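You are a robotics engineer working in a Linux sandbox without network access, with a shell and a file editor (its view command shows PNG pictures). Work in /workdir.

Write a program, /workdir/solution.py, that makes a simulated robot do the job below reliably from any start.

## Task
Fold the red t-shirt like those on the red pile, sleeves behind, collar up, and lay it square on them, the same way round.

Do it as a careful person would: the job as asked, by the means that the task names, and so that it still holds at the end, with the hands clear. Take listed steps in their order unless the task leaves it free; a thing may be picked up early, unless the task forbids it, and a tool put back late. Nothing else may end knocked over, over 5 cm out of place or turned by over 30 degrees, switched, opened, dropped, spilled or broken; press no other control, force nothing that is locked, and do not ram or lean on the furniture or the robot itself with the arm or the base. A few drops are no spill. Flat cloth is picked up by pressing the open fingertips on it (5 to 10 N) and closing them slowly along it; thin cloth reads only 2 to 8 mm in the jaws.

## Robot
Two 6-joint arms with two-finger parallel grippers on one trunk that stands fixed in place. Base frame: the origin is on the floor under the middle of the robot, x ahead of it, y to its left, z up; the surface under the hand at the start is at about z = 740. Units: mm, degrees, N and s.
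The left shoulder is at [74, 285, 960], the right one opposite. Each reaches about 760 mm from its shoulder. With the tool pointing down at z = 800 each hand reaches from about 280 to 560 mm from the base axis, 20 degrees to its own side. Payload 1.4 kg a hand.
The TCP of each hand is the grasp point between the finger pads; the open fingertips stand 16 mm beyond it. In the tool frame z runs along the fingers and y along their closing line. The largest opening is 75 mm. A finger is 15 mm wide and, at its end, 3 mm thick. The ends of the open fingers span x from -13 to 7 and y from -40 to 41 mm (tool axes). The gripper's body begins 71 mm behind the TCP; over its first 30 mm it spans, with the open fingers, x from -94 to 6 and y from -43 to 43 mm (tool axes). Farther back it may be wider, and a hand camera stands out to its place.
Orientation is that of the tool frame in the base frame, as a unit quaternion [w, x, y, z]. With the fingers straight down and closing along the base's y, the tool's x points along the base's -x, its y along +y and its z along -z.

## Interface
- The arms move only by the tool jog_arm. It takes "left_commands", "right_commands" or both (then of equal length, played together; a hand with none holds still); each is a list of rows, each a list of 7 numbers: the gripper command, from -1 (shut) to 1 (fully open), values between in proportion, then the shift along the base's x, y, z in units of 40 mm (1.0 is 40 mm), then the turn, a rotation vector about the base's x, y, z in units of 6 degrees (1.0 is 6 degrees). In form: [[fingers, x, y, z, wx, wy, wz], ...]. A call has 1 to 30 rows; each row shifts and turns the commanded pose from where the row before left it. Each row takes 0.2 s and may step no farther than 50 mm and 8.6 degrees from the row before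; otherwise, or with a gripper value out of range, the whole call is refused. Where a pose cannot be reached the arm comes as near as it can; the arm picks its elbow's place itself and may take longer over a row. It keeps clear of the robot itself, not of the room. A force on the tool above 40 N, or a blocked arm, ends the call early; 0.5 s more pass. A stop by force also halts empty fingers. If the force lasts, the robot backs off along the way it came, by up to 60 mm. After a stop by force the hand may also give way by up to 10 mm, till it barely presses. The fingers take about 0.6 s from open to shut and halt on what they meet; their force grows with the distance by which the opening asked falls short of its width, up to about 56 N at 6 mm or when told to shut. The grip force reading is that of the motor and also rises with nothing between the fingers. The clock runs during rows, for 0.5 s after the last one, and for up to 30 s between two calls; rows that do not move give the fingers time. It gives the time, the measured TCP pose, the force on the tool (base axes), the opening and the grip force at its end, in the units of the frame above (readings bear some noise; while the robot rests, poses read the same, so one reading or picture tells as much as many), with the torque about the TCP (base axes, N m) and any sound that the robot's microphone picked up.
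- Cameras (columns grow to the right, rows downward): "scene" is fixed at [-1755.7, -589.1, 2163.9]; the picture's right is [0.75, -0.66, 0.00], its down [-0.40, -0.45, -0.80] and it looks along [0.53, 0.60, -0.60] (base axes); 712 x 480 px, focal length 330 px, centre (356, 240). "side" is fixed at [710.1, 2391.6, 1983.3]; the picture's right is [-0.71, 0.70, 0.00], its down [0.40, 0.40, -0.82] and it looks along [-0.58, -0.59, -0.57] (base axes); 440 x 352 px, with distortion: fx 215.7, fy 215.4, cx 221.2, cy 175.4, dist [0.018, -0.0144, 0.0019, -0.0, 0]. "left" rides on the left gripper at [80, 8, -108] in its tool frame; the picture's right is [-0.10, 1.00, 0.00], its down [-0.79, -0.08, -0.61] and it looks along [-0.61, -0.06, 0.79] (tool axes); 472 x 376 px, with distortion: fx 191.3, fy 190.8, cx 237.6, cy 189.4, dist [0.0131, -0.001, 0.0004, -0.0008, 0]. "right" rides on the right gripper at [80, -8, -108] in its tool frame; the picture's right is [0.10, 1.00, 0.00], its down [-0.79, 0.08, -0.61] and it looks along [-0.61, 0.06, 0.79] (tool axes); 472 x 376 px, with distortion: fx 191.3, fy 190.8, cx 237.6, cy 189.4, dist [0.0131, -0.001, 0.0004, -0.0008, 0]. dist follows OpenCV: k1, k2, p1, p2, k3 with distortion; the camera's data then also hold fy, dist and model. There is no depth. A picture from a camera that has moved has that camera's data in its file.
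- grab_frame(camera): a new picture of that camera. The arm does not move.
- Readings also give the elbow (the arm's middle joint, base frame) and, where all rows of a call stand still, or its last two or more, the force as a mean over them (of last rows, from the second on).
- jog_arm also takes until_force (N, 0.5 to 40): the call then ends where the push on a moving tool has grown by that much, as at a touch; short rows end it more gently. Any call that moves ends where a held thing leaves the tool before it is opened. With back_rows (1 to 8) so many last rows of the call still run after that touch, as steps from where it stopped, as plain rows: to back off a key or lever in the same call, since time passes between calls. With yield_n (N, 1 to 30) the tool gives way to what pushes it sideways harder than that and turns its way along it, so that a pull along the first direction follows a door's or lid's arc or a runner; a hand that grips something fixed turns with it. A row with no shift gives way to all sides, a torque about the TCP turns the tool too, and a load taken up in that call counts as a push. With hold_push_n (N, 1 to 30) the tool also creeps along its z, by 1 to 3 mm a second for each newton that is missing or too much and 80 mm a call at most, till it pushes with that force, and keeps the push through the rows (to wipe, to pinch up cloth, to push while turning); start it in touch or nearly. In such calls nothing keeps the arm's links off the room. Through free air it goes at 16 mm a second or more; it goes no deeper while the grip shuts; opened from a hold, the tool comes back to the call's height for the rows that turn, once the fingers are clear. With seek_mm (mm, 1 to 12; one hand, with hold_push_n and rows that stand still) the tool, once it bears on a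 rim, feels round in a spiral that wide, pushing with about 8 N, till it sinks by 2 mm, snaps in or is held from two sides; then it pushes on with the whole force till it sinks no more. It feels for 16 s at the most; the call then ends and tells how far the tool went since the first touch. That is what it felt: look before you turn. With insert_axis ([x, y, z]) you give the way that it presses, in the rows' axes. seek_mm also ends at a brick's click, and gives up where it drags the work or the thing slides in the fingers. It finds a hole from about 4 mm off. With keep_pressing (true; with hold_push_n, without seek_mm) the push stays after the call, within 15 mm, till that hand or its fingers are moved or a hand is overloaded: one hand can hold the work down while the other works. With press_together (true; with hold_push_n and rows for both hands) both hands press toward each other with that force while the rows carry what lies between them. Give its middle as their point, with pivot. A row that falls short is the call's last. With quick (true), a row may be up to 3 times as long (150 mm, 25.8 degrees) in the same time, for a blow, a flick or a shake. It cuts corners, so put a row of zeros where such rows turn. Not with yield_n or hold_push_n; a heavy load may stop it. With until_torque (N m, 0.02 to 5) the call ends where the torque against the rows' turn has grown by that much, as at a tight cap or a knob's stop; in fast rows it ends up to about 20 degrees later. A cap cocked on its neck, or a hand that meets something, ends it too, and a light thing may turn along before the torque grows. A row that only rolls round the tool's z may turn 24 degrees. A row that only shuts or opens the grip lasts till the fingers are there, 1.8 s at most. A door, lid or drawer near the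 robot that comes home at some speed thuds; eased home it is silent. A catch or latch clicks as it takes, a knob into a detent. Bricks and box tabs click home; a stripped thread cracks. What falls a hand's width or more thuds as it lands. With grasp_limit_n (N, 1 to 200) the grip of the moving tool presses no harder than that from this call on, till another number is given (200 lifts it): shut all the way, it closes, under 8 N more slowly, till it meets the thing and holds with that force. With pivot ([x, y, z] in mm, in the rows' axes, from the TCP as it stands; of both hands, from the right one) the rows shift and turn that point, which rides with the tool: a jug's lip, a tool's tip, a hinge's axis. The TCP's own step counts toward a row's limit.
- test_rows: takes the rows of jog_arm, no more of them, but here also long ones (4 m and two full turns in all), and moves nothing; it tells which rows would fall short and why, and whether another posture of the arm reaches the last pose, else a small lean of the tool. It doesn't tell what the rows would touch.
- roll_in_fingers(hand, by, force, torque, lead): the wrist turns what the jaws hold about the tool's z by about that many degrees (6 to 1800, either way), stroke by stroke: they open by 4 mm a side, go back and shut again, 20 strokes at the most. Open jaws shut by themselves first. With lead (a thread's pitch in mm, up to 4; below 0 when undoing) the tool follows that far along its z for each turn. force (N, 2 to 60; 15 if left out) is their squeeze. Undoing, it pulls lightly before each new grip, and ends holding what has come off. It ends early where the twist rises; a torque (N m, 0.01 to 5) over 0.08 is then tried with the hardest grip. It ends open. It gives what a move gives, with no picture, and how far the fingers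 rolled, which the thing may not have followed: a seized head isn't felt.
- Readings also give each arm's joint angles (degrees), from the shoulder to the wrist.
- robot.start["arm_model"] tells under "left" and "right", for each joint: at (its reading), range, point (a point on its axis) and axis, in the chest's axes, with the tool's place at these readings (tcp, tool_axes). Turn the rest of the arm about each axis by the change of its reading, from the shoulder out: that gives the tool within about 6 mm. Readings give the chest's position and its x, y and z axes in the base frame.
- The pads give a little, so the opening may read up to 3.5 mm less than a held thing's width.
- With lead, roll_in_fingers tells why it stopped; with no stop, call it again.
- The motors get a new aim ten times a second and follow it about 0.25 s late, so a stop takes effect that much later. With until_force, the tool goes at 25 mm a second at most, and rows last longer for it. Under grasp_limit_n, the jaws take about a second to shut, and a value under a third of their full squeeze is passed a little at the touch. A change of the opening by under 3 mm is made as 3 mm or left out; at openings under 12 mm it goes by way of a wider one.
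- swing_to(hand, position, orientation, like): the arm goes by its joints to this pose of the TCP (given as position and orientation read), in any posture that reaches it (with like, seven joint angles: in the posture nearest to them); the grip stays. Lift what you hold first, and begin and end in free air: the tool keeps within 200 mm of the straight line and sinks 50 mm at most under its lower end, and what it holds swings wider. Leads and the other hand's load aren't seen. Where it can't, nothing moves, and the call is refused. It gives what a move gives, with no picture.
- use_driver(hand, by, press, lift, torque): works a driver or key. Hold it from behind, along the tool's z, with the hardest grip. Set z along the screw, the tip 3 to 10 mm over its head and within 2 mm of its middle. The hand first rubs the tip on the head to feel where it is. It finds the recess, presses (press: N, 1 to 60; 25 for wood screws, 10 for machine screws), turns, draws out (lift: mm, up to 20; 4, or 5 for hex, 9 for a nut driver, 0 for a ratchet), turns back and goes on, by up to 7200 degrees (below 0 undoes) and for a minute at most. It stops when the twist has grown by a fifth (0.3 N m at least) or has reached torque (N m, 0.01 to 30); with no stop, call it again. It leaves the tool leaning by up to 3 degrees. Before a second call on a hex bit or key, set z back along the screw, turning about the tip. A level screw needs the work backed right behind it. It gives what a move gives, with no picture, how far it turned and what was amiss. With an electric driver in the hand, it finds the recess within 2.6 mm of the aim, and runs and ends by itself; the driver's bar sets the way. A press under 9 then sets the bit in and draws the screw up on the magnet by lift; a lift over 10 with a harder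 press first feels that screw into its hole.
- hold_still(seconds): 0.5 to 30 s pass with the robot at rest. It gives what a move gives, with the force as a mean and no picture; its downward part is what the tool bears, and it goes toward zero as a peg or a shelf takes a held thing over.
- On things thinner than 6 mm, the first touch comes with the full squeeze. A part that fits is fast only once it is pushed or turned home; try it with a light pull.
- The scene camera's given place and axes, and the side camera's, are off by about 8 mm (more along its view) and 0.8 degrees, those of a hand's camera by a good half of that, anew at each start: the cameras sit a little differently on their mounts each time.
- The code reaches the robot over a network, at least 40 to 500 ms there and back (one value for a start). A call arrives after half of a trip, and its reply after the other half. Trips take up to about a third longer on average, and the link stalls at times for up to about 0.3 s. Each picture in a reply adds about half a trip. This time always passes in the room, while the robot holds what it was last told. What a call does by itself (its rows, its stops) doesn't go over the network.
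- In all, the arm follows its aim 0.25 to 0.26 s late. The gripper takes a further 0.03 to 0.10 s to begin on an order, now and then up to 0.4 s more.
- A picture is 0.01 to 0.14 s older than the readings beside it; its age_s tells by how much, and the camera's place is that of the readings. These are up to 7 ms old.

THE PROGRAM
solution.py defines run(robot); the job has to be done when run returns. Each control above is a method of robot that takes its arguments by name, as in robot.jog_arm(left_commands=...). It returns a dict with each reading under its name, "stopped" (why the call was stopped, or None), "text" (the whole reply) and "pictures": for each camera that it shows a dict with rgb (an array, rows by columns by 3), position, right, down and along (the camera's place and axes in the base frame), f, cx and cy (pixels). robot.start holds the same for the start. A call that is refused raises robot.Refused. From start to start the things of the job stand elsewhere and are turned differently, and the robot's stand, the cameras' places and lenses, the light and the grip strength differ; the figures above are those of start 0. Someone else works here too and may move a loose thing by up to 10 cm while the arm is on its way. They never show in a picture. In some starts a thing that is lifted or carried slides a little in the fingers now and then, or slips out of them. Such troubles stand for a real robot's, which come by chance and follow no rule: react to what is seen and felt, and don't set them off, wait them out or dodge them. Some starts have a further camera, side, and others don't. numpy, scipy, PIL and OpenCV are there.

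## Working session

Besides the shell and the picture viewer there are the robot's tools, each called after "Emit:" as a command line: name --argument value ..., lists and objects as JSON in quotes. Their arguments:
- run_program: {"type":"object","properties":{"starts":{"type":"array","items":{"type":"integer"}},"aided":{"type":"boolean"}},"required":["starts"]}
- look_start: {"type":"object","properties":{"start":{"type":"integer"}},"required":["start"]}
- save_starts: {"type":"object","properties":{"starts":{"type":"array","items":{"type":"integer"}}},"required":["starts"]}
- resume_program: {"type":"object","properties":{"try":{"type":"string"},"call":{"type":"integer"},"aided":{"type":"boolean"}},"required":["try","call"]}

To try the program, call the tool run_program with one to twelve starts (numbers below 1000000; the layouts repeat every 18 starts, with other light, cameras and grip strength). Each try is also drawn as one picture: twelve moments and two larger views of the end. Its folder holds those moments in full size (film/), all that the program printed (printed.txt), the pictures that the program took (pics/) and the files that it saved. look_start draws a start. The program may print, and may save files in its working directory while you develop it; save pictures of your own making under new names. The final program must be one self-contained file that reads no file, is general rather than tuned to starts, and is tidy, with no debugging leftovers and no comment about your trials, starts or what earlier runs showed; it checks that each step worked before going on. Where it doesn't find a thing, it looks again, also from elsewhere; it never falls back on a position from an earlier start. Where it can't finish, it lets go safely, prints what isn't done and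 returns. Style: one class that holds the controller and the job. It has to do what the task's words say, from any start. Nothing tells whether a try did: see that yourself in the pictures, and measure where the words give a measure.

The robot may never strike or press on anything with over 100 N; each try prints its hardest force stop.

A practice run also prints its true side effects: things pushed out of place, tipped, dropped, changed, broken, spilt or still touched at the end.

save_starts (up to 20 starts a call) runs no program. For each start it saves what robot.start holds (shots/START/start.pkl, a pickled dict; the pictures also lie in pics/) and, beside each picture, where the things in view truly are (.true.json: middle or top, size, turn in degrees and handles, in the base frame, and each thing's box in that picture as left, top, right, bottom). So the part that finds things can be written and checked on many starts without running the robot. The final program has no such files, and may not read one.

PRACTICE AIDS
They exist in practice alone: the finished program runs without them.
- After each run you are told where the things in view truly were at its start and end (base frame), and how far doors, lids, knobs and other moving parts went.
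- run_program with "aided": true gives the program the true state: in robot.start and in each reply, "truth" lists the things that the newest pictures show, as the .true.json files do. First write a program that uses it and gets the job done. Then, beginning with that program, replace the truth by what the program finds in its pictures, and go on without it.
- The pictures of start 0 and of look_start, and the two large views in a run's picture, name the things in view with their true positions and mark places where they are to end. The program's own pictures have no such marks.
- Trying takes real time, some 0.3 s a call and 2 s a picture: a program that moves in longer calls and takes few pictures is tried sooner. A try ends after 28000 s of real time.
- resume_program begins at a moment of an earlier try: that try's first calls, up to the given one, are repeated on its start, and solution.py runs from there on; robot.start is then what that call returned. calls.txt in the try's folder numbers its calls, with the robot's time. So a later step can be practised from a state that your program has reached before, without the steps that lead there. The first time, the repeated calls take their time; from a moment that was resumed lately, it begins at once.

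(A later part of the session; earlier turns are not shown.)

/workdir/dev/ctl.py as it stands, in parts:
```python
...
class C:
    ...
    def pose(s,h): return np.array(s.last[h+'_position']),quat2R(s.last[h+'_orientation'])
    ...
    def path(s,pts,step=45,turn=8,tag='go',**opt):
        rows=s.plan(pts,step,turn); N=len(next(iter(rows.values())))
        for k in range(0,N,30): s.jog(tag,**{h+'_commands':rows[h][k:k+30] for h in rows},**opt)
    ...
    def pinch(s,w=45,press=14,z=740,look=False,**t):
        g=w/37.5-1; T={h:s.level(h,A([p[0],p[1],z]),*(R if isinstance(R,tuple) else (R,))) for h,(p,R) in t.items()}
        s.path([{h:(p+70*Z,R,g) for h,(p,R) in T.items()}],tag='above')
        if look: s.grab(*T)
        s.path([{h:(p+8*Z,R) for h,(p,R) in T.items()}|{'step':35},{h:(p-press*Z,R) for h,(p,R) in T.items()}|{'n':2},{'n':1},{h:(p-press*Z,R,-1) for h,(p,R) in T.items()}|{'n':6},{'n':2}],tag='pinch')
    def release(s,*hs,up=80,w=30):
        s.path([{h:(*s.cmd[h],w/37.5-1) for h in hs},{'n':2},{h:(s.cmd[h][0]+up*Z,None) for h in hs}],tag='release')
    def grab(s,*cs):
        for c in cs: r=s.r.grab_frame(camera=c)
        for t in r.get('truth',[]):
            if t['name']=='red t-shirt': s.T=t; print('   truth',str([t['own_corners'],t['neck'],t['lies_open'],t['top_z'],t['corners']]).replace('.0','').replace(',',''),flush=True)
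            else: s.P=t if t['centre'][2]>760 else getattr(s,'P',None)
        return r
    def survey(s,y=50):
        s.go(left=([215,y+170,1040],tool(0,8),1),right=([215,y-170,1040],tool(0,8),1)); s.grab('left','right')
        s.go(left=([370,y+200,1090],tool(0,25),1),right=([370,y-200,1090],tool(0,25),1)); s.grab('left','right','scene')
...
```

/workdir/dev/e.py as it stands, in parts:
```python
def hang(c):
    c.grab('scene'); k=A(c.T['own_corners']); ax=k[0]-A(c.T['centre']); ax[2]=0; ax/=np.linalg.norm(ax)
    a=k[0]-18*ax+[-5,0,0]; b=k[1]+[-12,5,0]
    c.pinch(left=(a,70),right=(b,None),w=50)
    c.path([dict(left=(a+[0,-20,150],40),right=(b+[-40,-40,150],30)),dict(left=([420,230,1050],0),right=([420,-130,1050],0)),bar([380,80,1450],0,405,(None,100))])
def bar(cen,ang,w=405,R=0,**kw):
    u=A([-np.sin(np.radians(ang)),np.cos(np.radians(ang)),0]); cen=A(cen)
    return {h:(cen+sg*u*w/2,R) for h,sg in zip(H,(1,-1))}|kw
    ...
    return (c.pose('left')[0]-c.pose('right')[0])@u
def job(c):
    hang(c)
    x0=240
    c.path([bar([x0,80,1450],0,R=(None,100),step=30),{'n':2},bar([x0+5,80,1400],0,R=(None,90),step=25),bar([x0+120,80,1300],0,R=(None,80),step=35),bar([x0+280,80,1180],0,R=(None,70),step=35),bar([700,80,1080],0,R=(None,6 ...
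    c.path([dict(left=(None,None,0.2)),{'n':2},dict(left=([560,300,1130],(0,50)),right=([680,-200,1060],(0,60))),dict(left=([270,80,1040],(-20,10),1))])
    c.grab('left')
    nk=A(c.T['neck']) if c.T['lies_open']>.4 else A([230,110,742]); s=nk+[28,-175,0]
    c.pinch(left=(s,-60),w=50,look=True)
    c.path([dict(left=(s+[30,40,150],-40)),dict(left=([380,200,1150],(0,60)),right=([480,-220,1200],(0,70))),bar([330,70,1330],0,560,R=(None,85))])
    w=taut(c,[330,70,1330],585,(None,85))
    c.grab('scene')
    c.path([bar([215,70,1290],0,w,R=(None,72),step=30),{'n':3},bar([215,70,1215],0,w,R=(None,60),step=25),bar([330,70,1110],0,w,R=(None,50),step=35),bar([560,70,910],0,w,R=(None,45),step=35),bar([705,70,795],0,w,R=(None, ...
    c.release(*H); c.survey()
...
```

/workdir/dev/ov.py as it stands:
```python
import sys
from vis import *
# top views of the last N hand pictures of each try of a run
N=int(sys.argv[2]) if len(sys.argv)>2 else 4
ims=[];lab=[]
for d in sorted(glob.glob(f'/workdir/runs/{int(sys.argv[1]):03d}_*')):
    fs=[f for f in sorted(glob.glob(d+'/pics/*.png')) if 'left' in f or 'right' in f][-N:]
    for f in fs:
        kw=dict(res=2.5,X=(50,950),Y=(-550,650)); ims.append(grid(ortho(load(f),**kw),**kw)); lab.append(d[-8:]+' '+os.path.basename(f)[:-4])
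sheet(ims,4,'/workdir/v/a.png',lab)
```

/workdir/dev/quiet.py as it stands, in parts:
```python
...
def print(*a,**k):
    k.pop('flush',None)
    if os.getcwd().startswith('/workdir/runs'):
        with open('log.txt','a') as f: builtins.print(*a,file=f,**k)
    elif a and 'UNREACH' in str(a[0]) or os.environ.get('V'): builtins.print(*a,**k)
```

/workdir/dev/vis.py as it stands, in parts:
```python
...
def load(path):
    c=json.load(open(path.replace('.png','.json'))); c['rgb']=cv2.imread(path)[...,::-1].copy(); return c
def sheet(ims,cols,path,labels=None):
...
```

```bash
cd /workdir; for d in runs/009_*; do echo $d; tail -n 9 $d/log.txt | cut -c1-230; done; cd dev; python ov.py 9 2
```

```text
runs/009_start0
spread rt 8 t 35.3  l [ 332  364 1323] e[ 2 -5 -7] F[-0 -2 -3] w2.8 g47.8 r [ 330 -222 1324] e[ 0  7 -6] F[ 0  0 -4] w3.4 g51.2
   truth [[[361 -201 885] [343 -216 1334] [322 314 1211] [373 327 801]] [280 399 1157] 0.12 1358 [[325 -218 1312] [363 -205 1019] [357 376 1024] [260 410 1080]]]
go rt 77 t 42.2  l [678 361 814] e[-27  -2  44] F[-9 -1  1] w2.8 g47.5 r [ 679 -214  814] e[-26   9  44] F[-9 -1  1] w3.4 g51.1
go rt 13 t 43.2  l [705 362 771] e[ 0 -1  1] F[-6  0  2] w2.8 g47.2 r [ 704 -214  773] e[-1  9  3] F[ 5  1 -2] w3.4 g51.3
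release rt 26 t 45.7  l [708 363 848] e[ 3  0 -2] F[ 4  0 -1] w29.7 g0.0 r [ 704 -221  842] e[-1  2 -8] F[-7 -0 -1] w30.2 g0.2
go rt 10 t 49.0  l [ 218  220 1039] e[ 3  0 -0] F[-1 -0 -3] w74.8 g0.0 r [ 218 -121 1039] e[ 3 -1 -1] F[1 3 1] w75.0 g0.1
   truth [[[311 -205 742] [699 -230 747] [608 309 748] [343 326 741]] [567 446 751] 0.81 774 [[730 -223 742] [740 384 757] [305 384 745] [298 -206 742]]]
go rt 2 t 50.7  l [ 370  249 1090] e[-0 -1  0] F[-0  1  0] w74.8 g0.1 r [ 370 -150 1090] e[-0  0  0] F[-3 -1 -3] w75.0 g0.1
   truth [[[311 -205 742] [699 -230 747] [608 309 748] [343 326 741]] [567 446 751] 0.81 774 [[730 -223 742] [740 384 757] [305 384 745] [298 -206 742]]]
runs/009_start1
spread rt 8 t 44.9  l [ 330  377 1323] e[ 0 -7 -7] F[-0 -3 -4] w2.3 g43.4 r [ 330 -236 1324] e[ 0  8 -6] F[0 4 3] w3.6 g39.6
   truth [[[383 -214 900] [335 -233 1335] [292 305 1200] [378 311 803]] [291 397 1156] 0.15 1355 [[316 -235 1333] [383 -214 900] [354 379 1326] [274 408 1077]]]
go rt 53 t 52.5  l [678 372 812] e[-27  -4  42] F[-9 -2  0] w2.3 g43.5 r [ 679 -228  814] e[-26   8  44] F[-9 -1  1] w3.6 g39.6
go rt 12 t 53.9  l [706 371 774] e[ 1 -5  4] F[ 7  0 -1] w2.3 g42.5 r [ 706 -228  776] e[1 8 6] F[ 4  1 -0] w3.6 g40.4
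release rt 17 t 56.1  l [705 374 845] e[ 0 -2 -5] F[-9 -1 -1] w30.2 g0.1 r [ 706 -237  845] e[ 1 -1 -5] F[ 0  0 -0] w29.6 g0.1
go rt 8 t 59.7  l [ 215  219 1039] e[ 0 -1 -1] F[-1  2 -4] w75.0 g0.0 r [ 216 -120 1037] e[ 1 -0 -3] F[-2 -1 -2] w74.7 g0.1
   truth [[[298 -192 763] [669 -228 749] [593 308 747] [340 324 741]] [561 389 761] 0.8 785 [[717 -229 755] [741 377 769] [306 384 754] [284 -194 763]]]
go rt 2 t 62.1  l [ 371  250 1091] e[ 1 -0  1] F[-4  0 -5] w75.0 g0.0 r [ 368 -149 1089] e[-2  1 -1] F[-4 -1 -5] w74.7 g0.0
   truth [[[298 -192 763] [669 -228 749] [593 308 747] [340 324 741]] [561 389 761] 0.8 785 [[717 -229 755] [741 377 769] [306 384 754] [284 -194 763]]]
runs/009_start10
spread rt 8 t 38.2  l [ 330  369 1323] e[ 0 -7 -7] F[-1 -2 -1] w2.2 g48.0 r [ 331 -231 1325] e[ 1  6 -5] F[ 0  0 -6] w3.0 g49.1
   truth [[[376 -210 900] [340 -223 1338] [312 303 1217] [377 314 806]] [289 402 1161] 0.13 1369 [[316 -227 1320] [376 -210 900] [358 375 1016] [275 416 1082]]]
go rt 72 t 45.5  l [652 367 830] e[-53  -3  60] F[-6 -2  0] w2.2 g48.6 r [ 655 -221  833] e[-50   9  63] F[-8 -0  1] w3.0 g49.7
go rt 14 t 46.8  l [707 366 776] e[ 2 -4  6] F[-4 -1  1] w2.2 g48.4 r [ 705 -221  773] e[0 9 3] F[-1  0  0] w3.0 g49.6
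release rt 15 t 48.7  l [705 369 848] e[-0 -1 -2] F[ 6 -0 -1] w30.4 g0.1 r [ 705 -227  845] e[ 0  3 -5] F[-9 -1 -1] w30.0 g0.0
go rt 7 t 52.2  l [ 214  222 1038] e[-1  2 -2] F[2 1 1] w75.0 g0.0 r [ 218 -121 1038] e[ 2 -1 -2] F[-3 -2 -3] w74.8 g0.1
   truth [[[297 -218 742] [689 -225 754] [605 301 750] [336 312 741]] [555 393 766] 0.8 783 [[284 -220 742] [731 -227 746] [749 369 768] [295 369 746]]]
go rt 1 t 54.3  l [ 368  251 1090] e[-2  1 -0] F[-4 -1 -4] w75.0 g0.1 r [ 369 -150 1090] e[-1  0  0] F[ 0  1 -0] w74.8 g0.0
   truth [[[297 -218 742] [689 -225 754] [605 301 750] [336 312 741]] [555 393 766] 0.8 783 [[284 -220 742] [731 -227 746] [749 369 768] [295 369 746]]]
runs/009_start12
spread rt 11 t 40.3  l [ 332  364 1321] e[ 2 -6 -9] F[-0 -2 -3] w2.7 g49.8 r [ 332 -223 1324] e[ 2  7 -6] F[-1  4 -3] w3.2 g46.0
   truth [[[371 -204 884] [348 -216 1326] [319 302 1182] [380 334 795]] [294 383 1157] 0.12 1340 [[326 -221 1309] [374 -202 897] [368 374 963] [271 395 1080]]]
go rt 76 t 47.9  l [679 361 813] e[-26  -2  43] F[-8 -0 -1] w2.7 g50.4 r [ 680 -216  814] e[-25   7  44] F[-9 -1  0] w3.2 g46.6
go rt 14 t 49.2  l [708 362 777] e[ 2 -2  7] F[-5 -0  1] w2.7 g49.7 r [ 705 -216  772] e[-0  7  2] F[-10   0   2] w3.2 g46.6
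release rt 22 t 52.1  l [707 365 846] e[ 2  2 -4] F[-9 -1 -0] w29.8 g0.1 r [ 705 -221  846] e[ 0  3 -3] F[ 7  2 -2] w30.3 g0.1
go rt 10 t 55.6  l [ 216  220 1038] e[ 1  1 -2] F[2 2 0] w74.6 g0.1 r [ 217 -121 1036] e[ 2 -1 -3] F[-0 -2 -4] w75.0 g0.0
   truth [[[293 -195 742] [746 -223 753] [597 307 753] [339 346 741]] [584 387 744] 0.79 775 [[283 -197 748] [759 -218 757] [749 377 764] [308 390 741]]]
go rt 2 t 58.4  l [ 370  250 1089] e[ 0 -0 -1] F[-3 -1 -2] w74.6 g0.0 r [ 370 -148 1089] e[ 0  2 -1] F[-4 -2 -4] w75.0 g0.0
   truth [[[293 -195 742] [746 -223 753] [597 307 753] [339 346 741]] [584 387 744] 0.79 775 [[283 -197 748] [759 -218 757] [749 377 764] [308 390 741]]]
runs/009_start3
spread rt 9 t 34.5  l [ 332  364 1321] e[ 2 -6 -9] F[-0 -0  1] w3.1 g41.3 r [ 331 -221 1328] e[ 1  9 -2] F[-0  2 -0] w2.0 g52.0
   truth [[[388 -160 876] [352 -212 1322] [310 315 1204] [404 342 822]] [286 410 1168] 0.14 1357 [[329 -217 1316] [367 -207 1253] [373 390 971] [270 406 1090]]]
go rt 80 t 41.6  l [678 359 812] e[-27  -4  42] F[-10  -2   1] w3.1 g41.4 r [ 679 -212  816] e[-26  11  46] F[-9 -2  1] w2.0 g52.1
go rt 13 t 42.6  l [702 358 770] e[-3 -4  0] F[-4 -1  1] w3.1 g41.1 r [ 705 -214  773] e[-0  8  3] F[-10  -0   2] w2.0 g52.3
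release rt 20 t 44.4  l [707 358 842] e[ 2 -4 -8] F[ 9  1 -2] w29.9 g0.1 r [ 705 -222  845] e[-0 -0 -5] F[ 5  1 -1] w29.9 g0.0
go rt 13 t 47.7  l [ 218  225 1036] e[ 3  5 -4] F[ 2 -1  1] w75.0 g0.2 r [ 216 -121 1035] e[ 1 -1 -5] F[ 1 -0 -2] w74.8 g0.1
   truth [[[320 -163 742] [722 -212 746] [607 306 747] [304 355 741]] [592 400 746] 0.81 781 [[735 -212 750] [751 354 771] [294 398 754] [279 -170 742]]]
go rt 1 t 49.3  l [ 372  252 1088] e[ 2  2 -2] F[ 1 -1  3] w75.0 g0.1 r [ 369 -149 1088] e[-1  1 -2] F[1 1 1] w74.8 g0.1
   truth [[[320 -163 742] [722 -212 746] [607 306 747] [304 355 741]] [592 400 746] 0.81 781 [[735 -212 750] [751 354 771] [294 398 754] [279 -170 742]]]
runs/009_start5
spread rt 9 t 37.2  l [ 331  361 1322] e[ 1 -9 -8] F[ 0 -3 -0] w2.5 g50.6 r [ 331 -224 1325] e[ 1  6 -5] F[ 1 -0  1] w2.9 g53.1
   truth [[[369 -193 893] [342 -219 1335] [293 297 1222] [371 338 809]] [277 394 1166] 0.13 1363 [[319 -224 1315] [376 -196 996] [349 387 1009] [256 405 1089]]]
go rt 85 t 44.8  l [681 358 814] e[-24  -4  43] F[ 3 -0 -0] w2.5 g50.0 r [ 678 -215  816] e[-27   7  46] F[-10   0   0] w3.2 g53.2
go rt 14 t 45.9  l [708 361 772] e[ 3 -1  2] F[-10  -1   2] w2.5 g50.1 r [ 703 -215  773] e[-2  7  3] F[2 0 1] w3.2 g53.1
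release rt 24 t 48.5  l [706 359 846] e[ 1 -3 -4] F[ 1  1 -2] w30.6 g0.1 r [ 704 -219  847] e[-1  3 -3] F[-4  0 -1] w30.2 g0.1
go rt 9 t 51.9  l [ 217  219 1037] e[ 2 -1 -3] F[ 2 -0  1] w74.5 g0.0 r [ 215 -120 1036] e[ 0  1 -4] F[2 1 1] w74.9 g0.3
   truth [[[302 -189 752] [673 -214 747] [607 303 760] [328 343 741]] [567 376 760] 0.8 785 [[715 -218 746] [756 362 764] [302 399 751] [285 -199 746]]]
go rt 1 t 54.1  l [ 370  249 1090] e[ 0 -1  0] F[ 3 -1  3] w74.5 g0.1 r [ 365 -149 1090] e[-5  1  1] F[-4 -2 -4] w74.9 g0.1
   truth [[[302 -189 752] [673 -214 747] [607 303 760] [328 343 741]] [567 376 760] 0.8 785 [[715 -218 746] [756 362 764] [302 399 751] [285 -199 746]]]
runs/009_start8
spread rt 6 t 61.1  l [ 332  369 1323] e[ 2 -7 -7] F[-0 -2 -2] w2.9 g25.7 r [ 333 -229 1325] e[ 3  7 -5] F[ 0  3 -5] w2.2 g26.1
   truth [[[388 -186 864] [354 -224 1317] [324 297 1182] [406 330 794]] [301 397 1149] 0.14 1338 [[328 -228 1317] [371 -217 1177] [379 382 995] [286 411 1070]]]
go rt 55 t 68.2  l [680 366 812] e[-25  -3  42] F[-8 -2  1] w2.9 g25.2 r [ 680 -222  814] e[-25   8  44] F[-9  0  1] w2.2 g26.5
go rt 9 t 69.2  l [711 368 780] e[ 6 -2 10] F[-9 -2  2] w2.9 g25.3 r [ 706 -222  773] e[1 8 3] F[-11  -0   1] w2.2 g26.2
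release rt 14 t 71.2  l [707 368 846] e[ 2 -2 -4] F[-3 -1 -1] w29.9 g0.2 r [ 705 -227  845] e[ 0  2 -5] F[-8 -1 -1] w30.2 g0.1
go rt 10 t 74.5  l [ 217  222 1038] e[ 2  2 -1] F[-1  3 -2] w74.9 g0.1 r [ 217 -120 1037] e[ 2 -0 -2] F[ 2  0 -1] w74.9 g0.0
   truth [[[297 -185 742] [717 -229 750] [605 297 745] [279 333 741]] [577 408 776] 0.82 791 [[271 -189 755] [730 -231 754] [745 368 769] [282 374 746]]]
go rt 2 t 76.4  l [ 371  250 1090] e[ 1 -0  1] F[-3 -0 -5] w74.9 g0.1 r [ 368 -150 1090] e[-2 -0 -0] F[-2 -2 -3] w74.9 g0.1
   truth [[[297 -185 742] [717 -229 750] [605 297 745] [279 333 741]] [577 408 776] 0.82 791 [[271 -189 755] [730 -231 754] [745 368 769] [282 374 746]]]
runs/009_start9
spread rt 8 t 40.9  l [ 332  368 1321] e[ 2 -8 -9] F[ 0 -2 -2] w2.3 g54.2 r [ 330 -229 1325] e[ 0  7 -5] F[-0  3  1] w2.3 g54.2
   truth [[[383 -181 868] [351 -221 1313] [303 307 1197] [388 333 798]] [281 370 1153] 0.17 1352 [[334 -224 1305] [393 -188 986] [375 368 930] [257 378 1076]]]
go rt 74 t 47.9  l [679 366 810] e[-26  -2  40] F[-8 -1  1] w2.3 g53.9 r [ 680 -219  815] e[-25  10  45] F[-9  0  1] w2.1 g53.8
go rt 11 t 48.9  l [704 367 769] e[-1 -1 -1] F[-2 -0  0] w2.3 g54.1 r [ 707 -220  773] e[2 9 3] F[2 2 1] w2.1 g53.6
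release rt 16 t 50.9  l [706 368 846] e[ 1 -1 -4] F[ 0  0 -0] w30.2 g0.1 r [ 706 -227  844] e[ 1  2 -6] F[11  1 -0] w30.0 g0.1
go rt 7 t 54.3  l [ 216  222 1037] e[ 0  2 -2] F[-2  1 -4] w75.0 g0.1 r [ 217 -120 1037] e[ 2  0 -3] F[4 1 1] w75.0 g0.1
   truth [[[331 -195 741] [731 -223 756] [593 297 745] [228 329 699]] [560 337 756] 0.8 780 [[294 -203 744] [744 -223 759] [740 364 767] [243 359 741]]]
go rt 1 t 56.1  l [ 369  251 1088] e[-1  1 -2] F[-3  0 -2] w75.0 g0.1 r [ 369 -149 1089] e[-1  1 -1] F[-1 -2 -3] w75.0 g0.0
   truth [[[331 -195 741] [731 -223 756] [593 297 745] [228 329 699]] [560 337 756] 0.8 780 [[294 -203 744] [744 -223 759] [740 364 767] [243 359 741]]]
```

View /workdir/v/a.png

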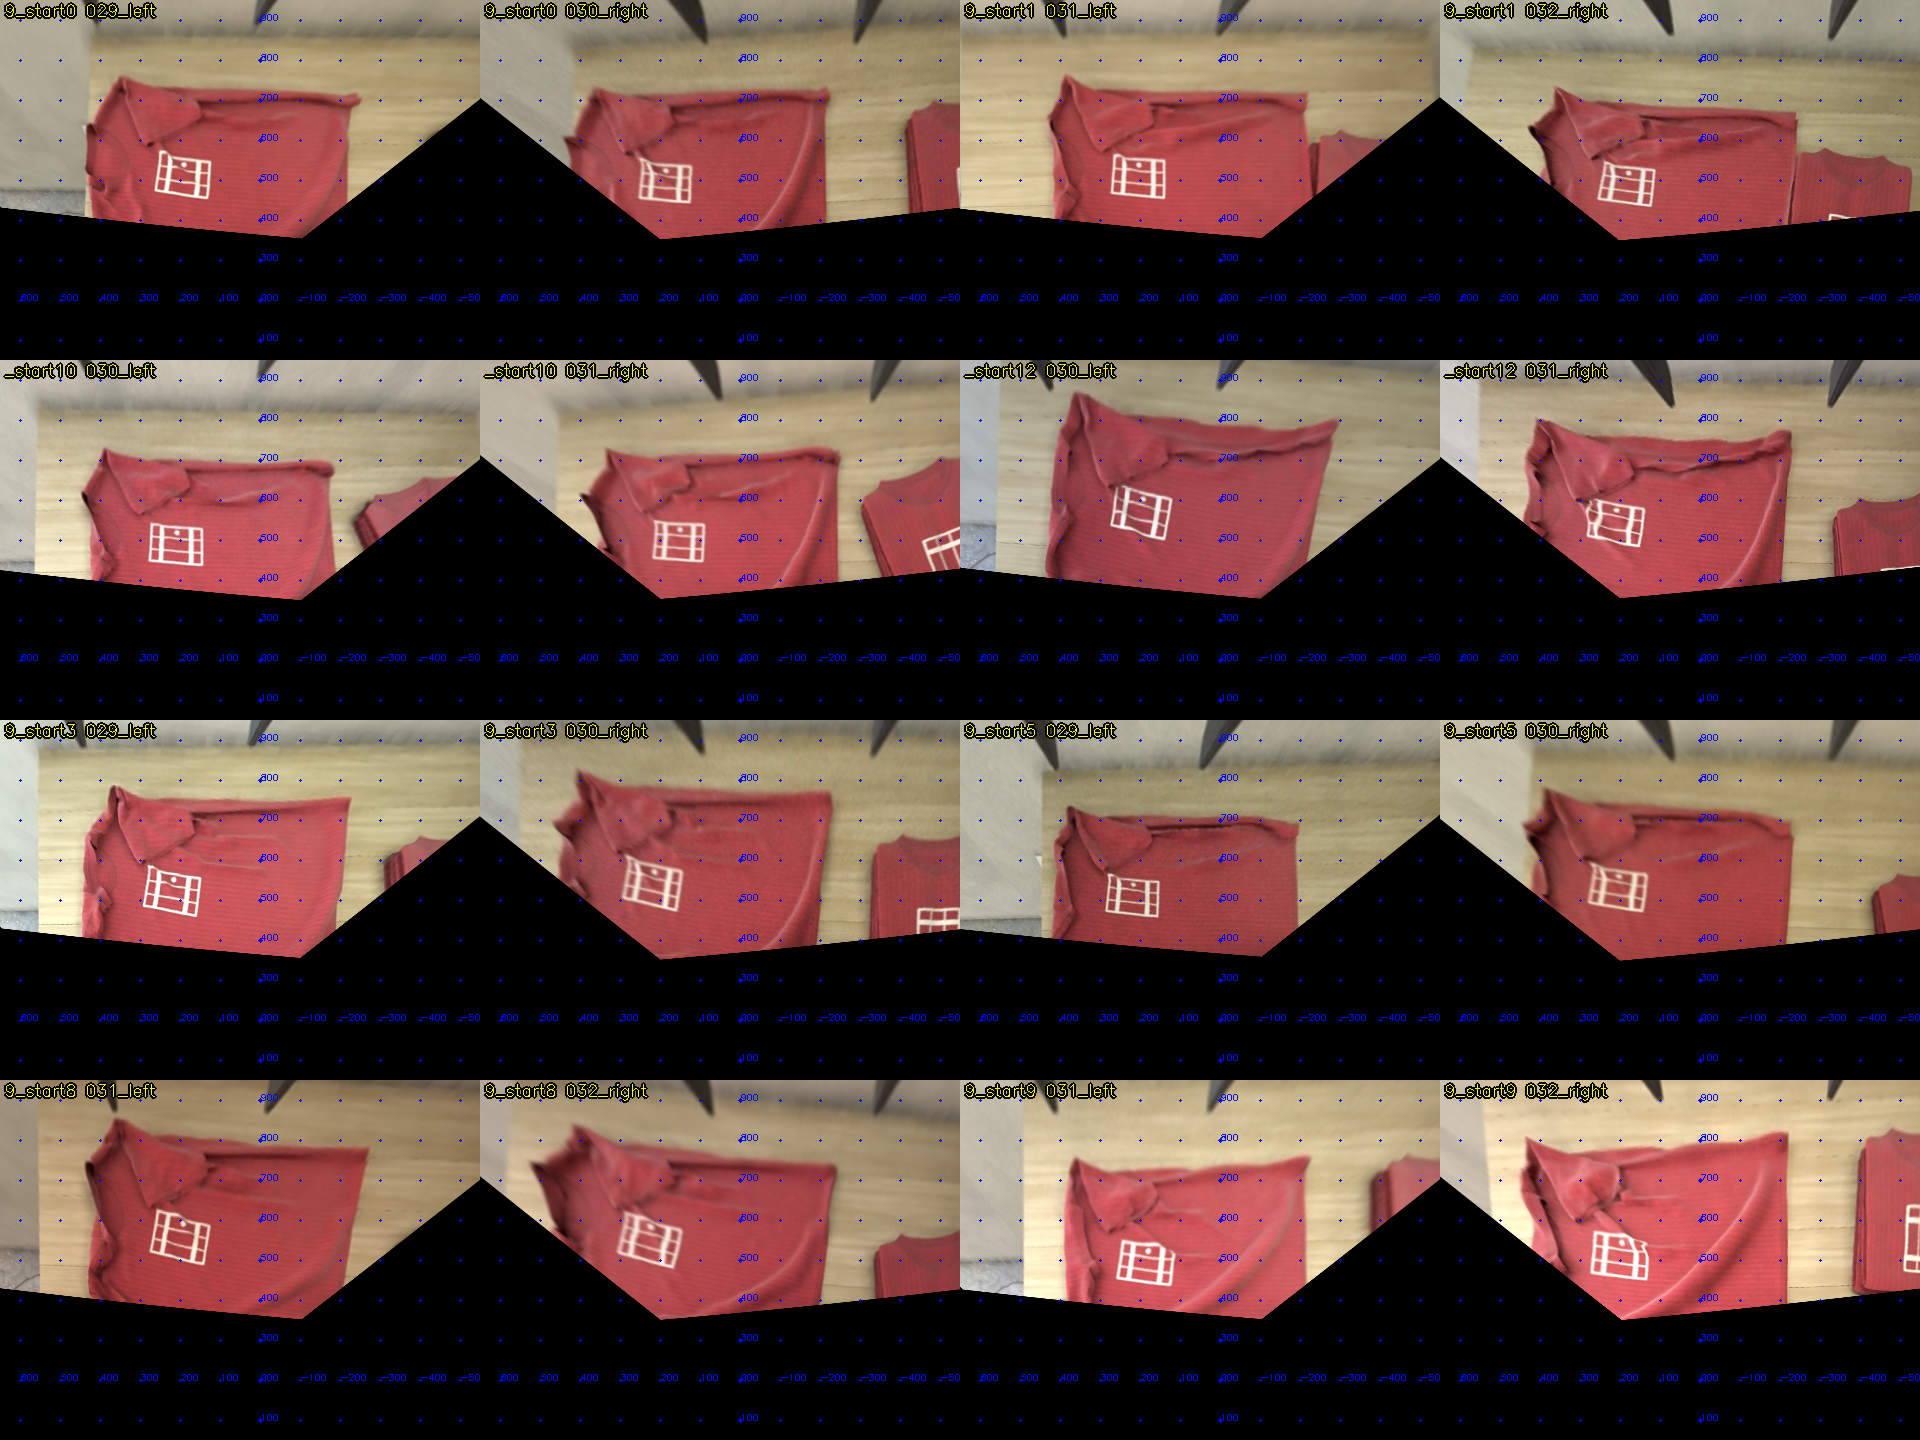

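```bash
cd /workdir/dev; python - <<'E'
from vis import *
ims=[];lab=[]
for s in (3,10,9):
    fs=[f for f in sorted(glob.glob(f'/workdir/runs/009_start{s}/pics/*.png')) if 'left' in f or 'right' in f][-4:-2]
    for f in fs:
        ims.append(cv2.resize(load(f)['rgb'][:260],None,fx=2,fy=2,interpolation=cv2.INTER_CUBIC)); lab.append(f[-32:])
sheet(ims,2,'/workdir/v/a.png',lab)
E
```

```text
(no output)
```

View /workdir/v/a.png

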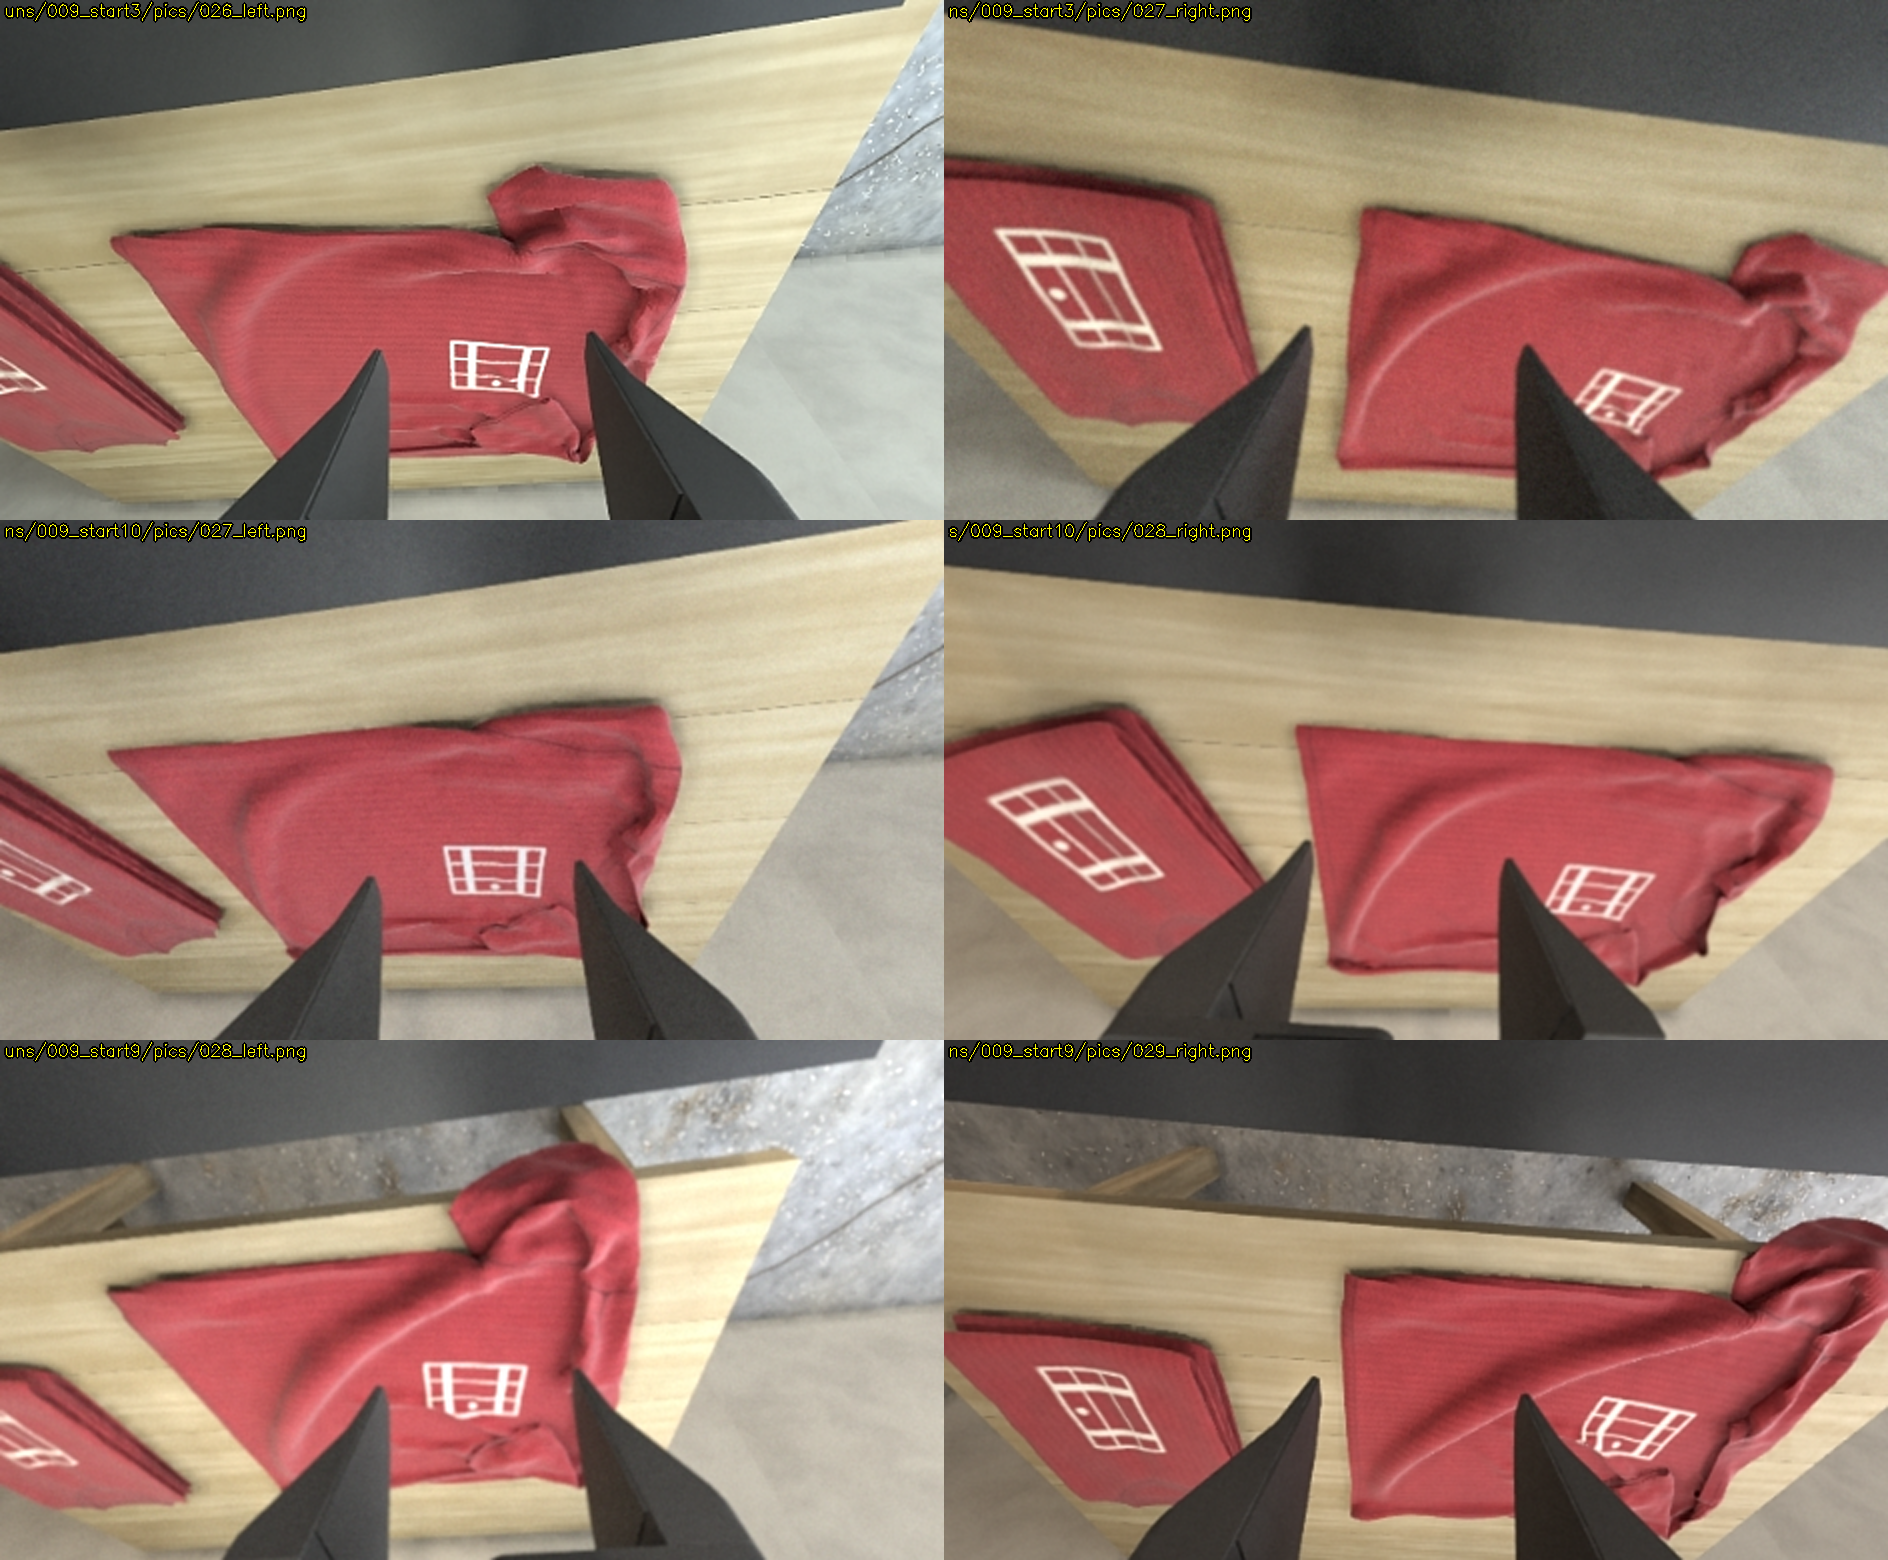

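```bash
cd /workdir; python - <<'E'
s=open('dev/e.py').read()
i=s.index('def job(c):')
s=s[:i]+'''def two(x,z,yl,yr,al=0,R=(None,45),Rl=None,**kw):
    return dict(left=([x,yl,z],Rl or R),right=([x,yr,z],R))|kw
def job(c):
    y=round(c.last['left_position'][1]); a,yaw,tilt={138:(110,0,0),29:(70,0,0),149:(110,-60,0),140:(70,-60,50)}[y]
    hang(c)
    x0=240
    c.path([bar([x0,80,1450],0,R=(None,100),step=30),{'n':2},bar([x0+5,80,1400],0,R=(None,90),step=25),bar([x0+120,80,1300],0,R=(None,80),step=35),bar([x0+280,80,1180],0,R=(None,70),step=35),bar([700,80,1080],0,R=(None,60),step=35)])
    c.path([dict(left=(None,None,0.2)),{'n':2},dict(left=([560,300,1130],(0,50)),right=([680,-200,1060],(0,60))),dict(left=([270,80,1040],(-20,10),1))])
    c.grab('left')
    nk=A(c.T['neck']) if c.T['lies_open']>.4 else A([230,110,742]); s=nk+[14+(150-a)*.2,a-155,0]
    c.pinch(left=(s,yaw),w=40,look=True)
    d=a+tilt
    def P(x,z,w,pit,dx=0,dz=d,**kw): return dict(left=([x-dx,w-200,z-dz],(None,pit)),right=([x,-200,z],(None,pit)))|kw
    c.path([dict(left=(s+[30,40,150],-40)),dict(left=([380,200,1100],(0,50)),right=([480,-220,1200],(0,70))),P(330,1330,560,80)])
    for k in range(9):
        c.path([P(330,1330,575+k*14,80)],tag='spread')
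        if (c.pose('left')[0]-c.cmd['left'][0]-c.pose('right')[0]+c.cmd['right'][0])[1]<-11: break
    w=(c.pose('left')[0]-c.pose('right')[0])[1]
    c.grab('scene','side')
    c.path([P(225,1290,w,70,step=30),{'n':3},P(225,1205,w,58,step=25),P(340,1110,w,50,step=35),P(570,920,w,40,step=35),P(710,795,w,45,dx=a,dz=0,step=35),P(710,772,w,45,dx=a,dz=0)])
    c.release(*H); c.survey()
def run(robot):
    try: job(C(robot))
    except Short: print('SHORT')
'''
open('dev/e.py','w').write(s)
E
sh mk; cd dev; python fake.py 0 3 8 10
```

```text
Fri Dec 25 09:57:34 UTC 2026

== start 0
[9: 171 154 121] [13: 217 184 37] [22: 225 196 75] [27: 323 239 284] [16: 249 190 281] [5: 219 53 121] [13: 231 42 37] [19: 212 49 67] [1: 467 232 433] [1: 470 234 433] [1: 473 236 433] [1: 476 238 433] [1: 479 241 433] [1: 481 243 433] [1: 481 246 433] [1: 479 249 433] [1: 475 252 433] [30: 394 163 63] [2: 509 215 29] [5: 509 215 29] [12: 243 153 131] [4: 257 188 355] 
== start 3
[9: 181 161 121] [13: 218 169 37] [22: 226 172 75] [27: 323 239 284] [16: 249 190 281] [5: 251 46 121] [13: 268 34 37] [19: 252 41 67] [1: 471 217 393] [1: 474 219 393] [1: 477 221 393] [1: 481 224 393] [1: 479 227 393] [1: 475 230 393] [1: 472 234 393] [1: 470 237 393] [1: 469 241 393] [30: 393 131 56] [2: 509 215 29] [5: 509 215 29] [12: 243 153 131] [4: 257 188 355] 
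== start 8
[9: 221 168 117] [13: 221 168 35] [22: 229 180 75] [27: 323 239 284] [16: 249 190 281] [6: 184 89 121] [13: 195 82 37] [18: 209 84 75] [1: 473 213 383] [1: 476 215 383] [1: 479 218 383] [1: 482 221 383] [1: 477 224 383] [1: 473 227 383] [1: 470 231 383] [1: 468 235 383] [1: 467 238 383] [30: 393 123 54] [2: 509 215 29] [5: 509 215 29] [12: 243 153 131] [4: 257 188 355] 
== start 10
[9: 212 179 118] [13: 212 173 35] [22: 220 185 75] [27: 323 239 284] [16: 249 190 281] [6: 222 82 121] [13: 231 74 37] [18: 247 76 75] [1: 471 216 393] [1: 474 219 393] [1: 477 221 393] [1: 480 224 393] [1: 479 227 393] [1: 475 230 393] [1: 472 234 393] [1: 470 237 393] [1: 469 241 393] [30: 393 131 56] [2: 509 215 29] [5: 509 215 29] [12: 243 153 131] [4: 257 188 355] 
```

```bash
cd /workdir; sed -i 's/left=(\[x-dx,w-200,z-dz\],(None,pit))/left=([x-dx,w-200,z-dz],(None,pit-15))/' dev/e.py; sh mk; cd dev; python fake.py 3 8
```

```text
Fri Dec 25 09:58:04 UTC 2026

== start 3
[9: 181 161 121] [13: 218 169 37] [22: 226 172 75] [27: 323 239 284] [16: 249 190 281] [5: 251 46 121] [13: 268 34 37] [18: 252 41 67] [1: 467 250 428] [1: 471 252 428] [1: 476 253 428] [1: 479 255 428] [1: 481 257 428] [1: 482 259 428] [1: 483 261 428] [1: 481 262 428] [1: 479 262 428] [30: 402 163 74] [2: 509 215 29] [5: 509 215 29] [12: 243 153 132] [4: 257 188 355] 
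== start 8
[9: 221 168 117] [13: 221 168 35] [22: 229 180 75] [27: 323 239 284] [16: 249 190 281] [6: 184 89 121] [13: 195 82 37] [17: 209 84 75] [1: 467 247 418] [1: 471 248 418] [1: 476 250 418] [1: 480 252 418] [1: 481 254 418] [1: 483 256 418] [1: 483 259 418] [1: 480 261 418] [1: 478 262 418] [30: 401 155 74] [2: 509 204 29] [5: 509 204 29] [12: 243 153 132] [4: 257 188 355] 
```

Emit:
run_program --starts '[0,3,8,10]' --aided true

```text
start 0: the program ran to its end; ended at 53 s after 27 calls; force stops 0; side effects: none; picture: runs/010_start0/film.png
truly, at the start (base frame, mm): red t-shirt middle [386.0, -118.0, 756.0], its own corners (two of the hem, then the upper outer ends) [[383.0, 272.0, 743.0], [523.0, -69.0, 742.0], [523.0, -199.0, 741.0], [453.0, -269.0, 741.0]], the middle of its top edge [242.0, -311.0, 746.0], 33% lying open; folded red t-shirt middle [495.0, -555.0, 769.0], turned -88.0 degrees; folded red t-shirt middle [500.0, -550.0, 749.0], turned -90.0 degrees
truly, at the end (base frame, mm): red t-shirt middle [550.0, 195.0, 746.0], its own corners (two of the hem, then the upper outer ends) [[308.0, -92.0, 742.0], [707.0, -201.0, 745.0], [474.0, 267.0, 748.0], [301.0, 422.0, 742.0]], the middle of its top edge [621.0, 373.0, 762.0], 67% lying open

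start 3: the program ran to its end; ended at 53 s after 29 calls; force stops 0; side effects: none; picture: runs/010_start3/film.png
truly, at the start (base frame, mm): red t-shirt middle [391.0, 7.0, 756.0], its own corners (two of the hem, then the upper outer ends) [[357.0, 395.0, 743.0], [524.0, 67.0, 742.0], [534.0, -62.0, 741.0], [470.0, -138.0, 741.0]], the middle of its top edge [263.0, -197.0, 746.0], 32% lying open; folded red t-shirt middle [464.0, -454.0, 769.0], turned -88.0 degrees; folded red t-shirt middle [470.0, -449.0, 749.0], turned -91.0 degrees
truly, at the end (base frame, mm): red t-shirt middle [494.0, 160.0, 749.0], its own corners (two of the hem, then the upper outer ends) [[295.0, -120.0, 742.0], [721.0, -193.0, 748.0], [405.0, 213.0, 767.0], [278.0, 378.0, 747.0]], the middle of its top edge [591.0, 438.0, 751.0], 65% lying open; folded red t-shirt middle [464.0, -454.0, 769.0], turned -88.0 degrees

start 8: the program ran to its end; ended at 67 s after 31 calls; force stops 0; side effects: none; picture: runs/010_start8/film.png
truly, at the start (base frame, mm): red t-shirt middle [425.0, 5.0, 756.0], its own corners (two of the hem, then the upper outer ends) [[377.0, 392.0, 743.0], [556.0, 69.0, 742.0], [570.0, -59.0, 741.0], [509.0, -137.0, 741.0]], the middle of its top edge [304.0, -204.0, 746.0], 32% lying open; folded red t-shirt middle [406.0, -487.0, 769.0], turned -83.0 degrees; folded red t-shirt middle [409.0, -476.0, 749.0], turned -85.0 degrees
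truly, at the end (base frame, mm): red t-shirt middle [487.0, 160.0, 750.0], its own corners (two of the hem, then the upper outer ends) [[342.0, -136.0, 748.0], [706.0, -180.0, 742.0], [436.0, 240.0, 756.0], [293.0, 338.0, 741.0]], the middle of its top edge [581.0, 420.0, 770.0], 68% lying open

start 10: the program ran to its end; ended at 61 s after 32 calls; force stops 0; side effects: none; picture: runs/010_start10/film.png
truly, at the start (base frame, mm): red t-shirt middle [421.0, 18.0, 756.0], its own corners (two of the hem, then the upper outer ends) [[442.0, 407.0, 743.0], [561.0, 58.0, 742.0], [553.0, -71.0, 741.0], [479.0, -137.0, 741.0]], the middle of its top edge [265.0, -166.0, 746.0], 32% lying open; folded red t-shirt middle [486.0, -451.0, 769.0], turned -71.0 degrees; folded red t-shirt middle [486.0, -448.0, 749.0], turned -74.0 degrees
truly, at the end (base frame, mm): red t-shirt middle [408.0, -137.0, 757.0], its own corners (two of the hem, then the upper outer ends) [[316.0, -294.0, 742.0], [713.0, -207.0, 742.0], [280.0, -195.0, 741.0], [499.0, -26.0, 741.0]], the middle of its top edge [284.0, 84.0, 743.0], 36% lying open
```

```bash
cd /workdir; for d in runs/010_*; do echo $d; grep -h -A1 'NOTE\|SHORT' $d/log.txt | cut -c1-330; grep spread $d/log.txt | tail -n 1; done; cd dev; cat > last.py <<'E'
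import sys
from vis import *
# raw hand pictures [lo:hi] (from the end) of each try of a run
lo,hi=int(sys.argv[2]),int(sys.argv[3]) or None; k=float(sys.argv[4]) if len(sys.argv)>4 else 1
ims=[];lab=[]
for r in sys.argv[1].split(','):
  for d in sorted(glob.glob(f'/workdir/runs/{int(r):03d}_*')):
    for f in [f for f in sorted(glob.glob(d+'/pics/*.png')) if 'left' in f or 'right' in f][lo:hi]:
        ims.append(cv2.resize(load(f)['rgb'][:270],None,fx=k,fy=k,interpolation=cv2.INTER_CUBIC)); lab.append(d[14:]+' '+os.path.basename(f)[:-4])
sheet(ims,int(4/k),'/workdir/v/a.png',lab)
E
python last.py 10 -6 0
```

```text
runs/010_start0
spread rt 7 t 38.1  l [ 329  407 1254] e[ -1 -10  -6] F[-0 -3 -2] w3.1 g55.6 r [ 331 -195 1324] e[ 1  5 -6] F[-0 -0 -6] w3.4 g52.3
runs/010_start10
spread rt 6 t 43.5  l [ 330  486 1219] e[ 0 -1 -1] F[-1 -1 -3] w0.0 g40.8 r [ 332 -200 1320] e[  1  -0 -10] F[ 0  0 -2] w3.2 g50.2
runs/010_start3
spread rt 7 t 38.2  l [ 330  438 1213] e[ 0 -7 -7] F[-1 -2 -1] w2.2 g48.6 r [ 331 -196 1324] e[ 1  4 -6] F[-0  2 -0] w2.2 g51.9
runs/010_start8
spread rt 7 t 50.5  l [ 332  464 1204] e[ 2 -9 -6] F[-1  1  2] w1.1 g56.7 r [ 332 -197 1323] e[ 2  3 -7] F[ 1  2 -1] w1.8 g57.3
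```

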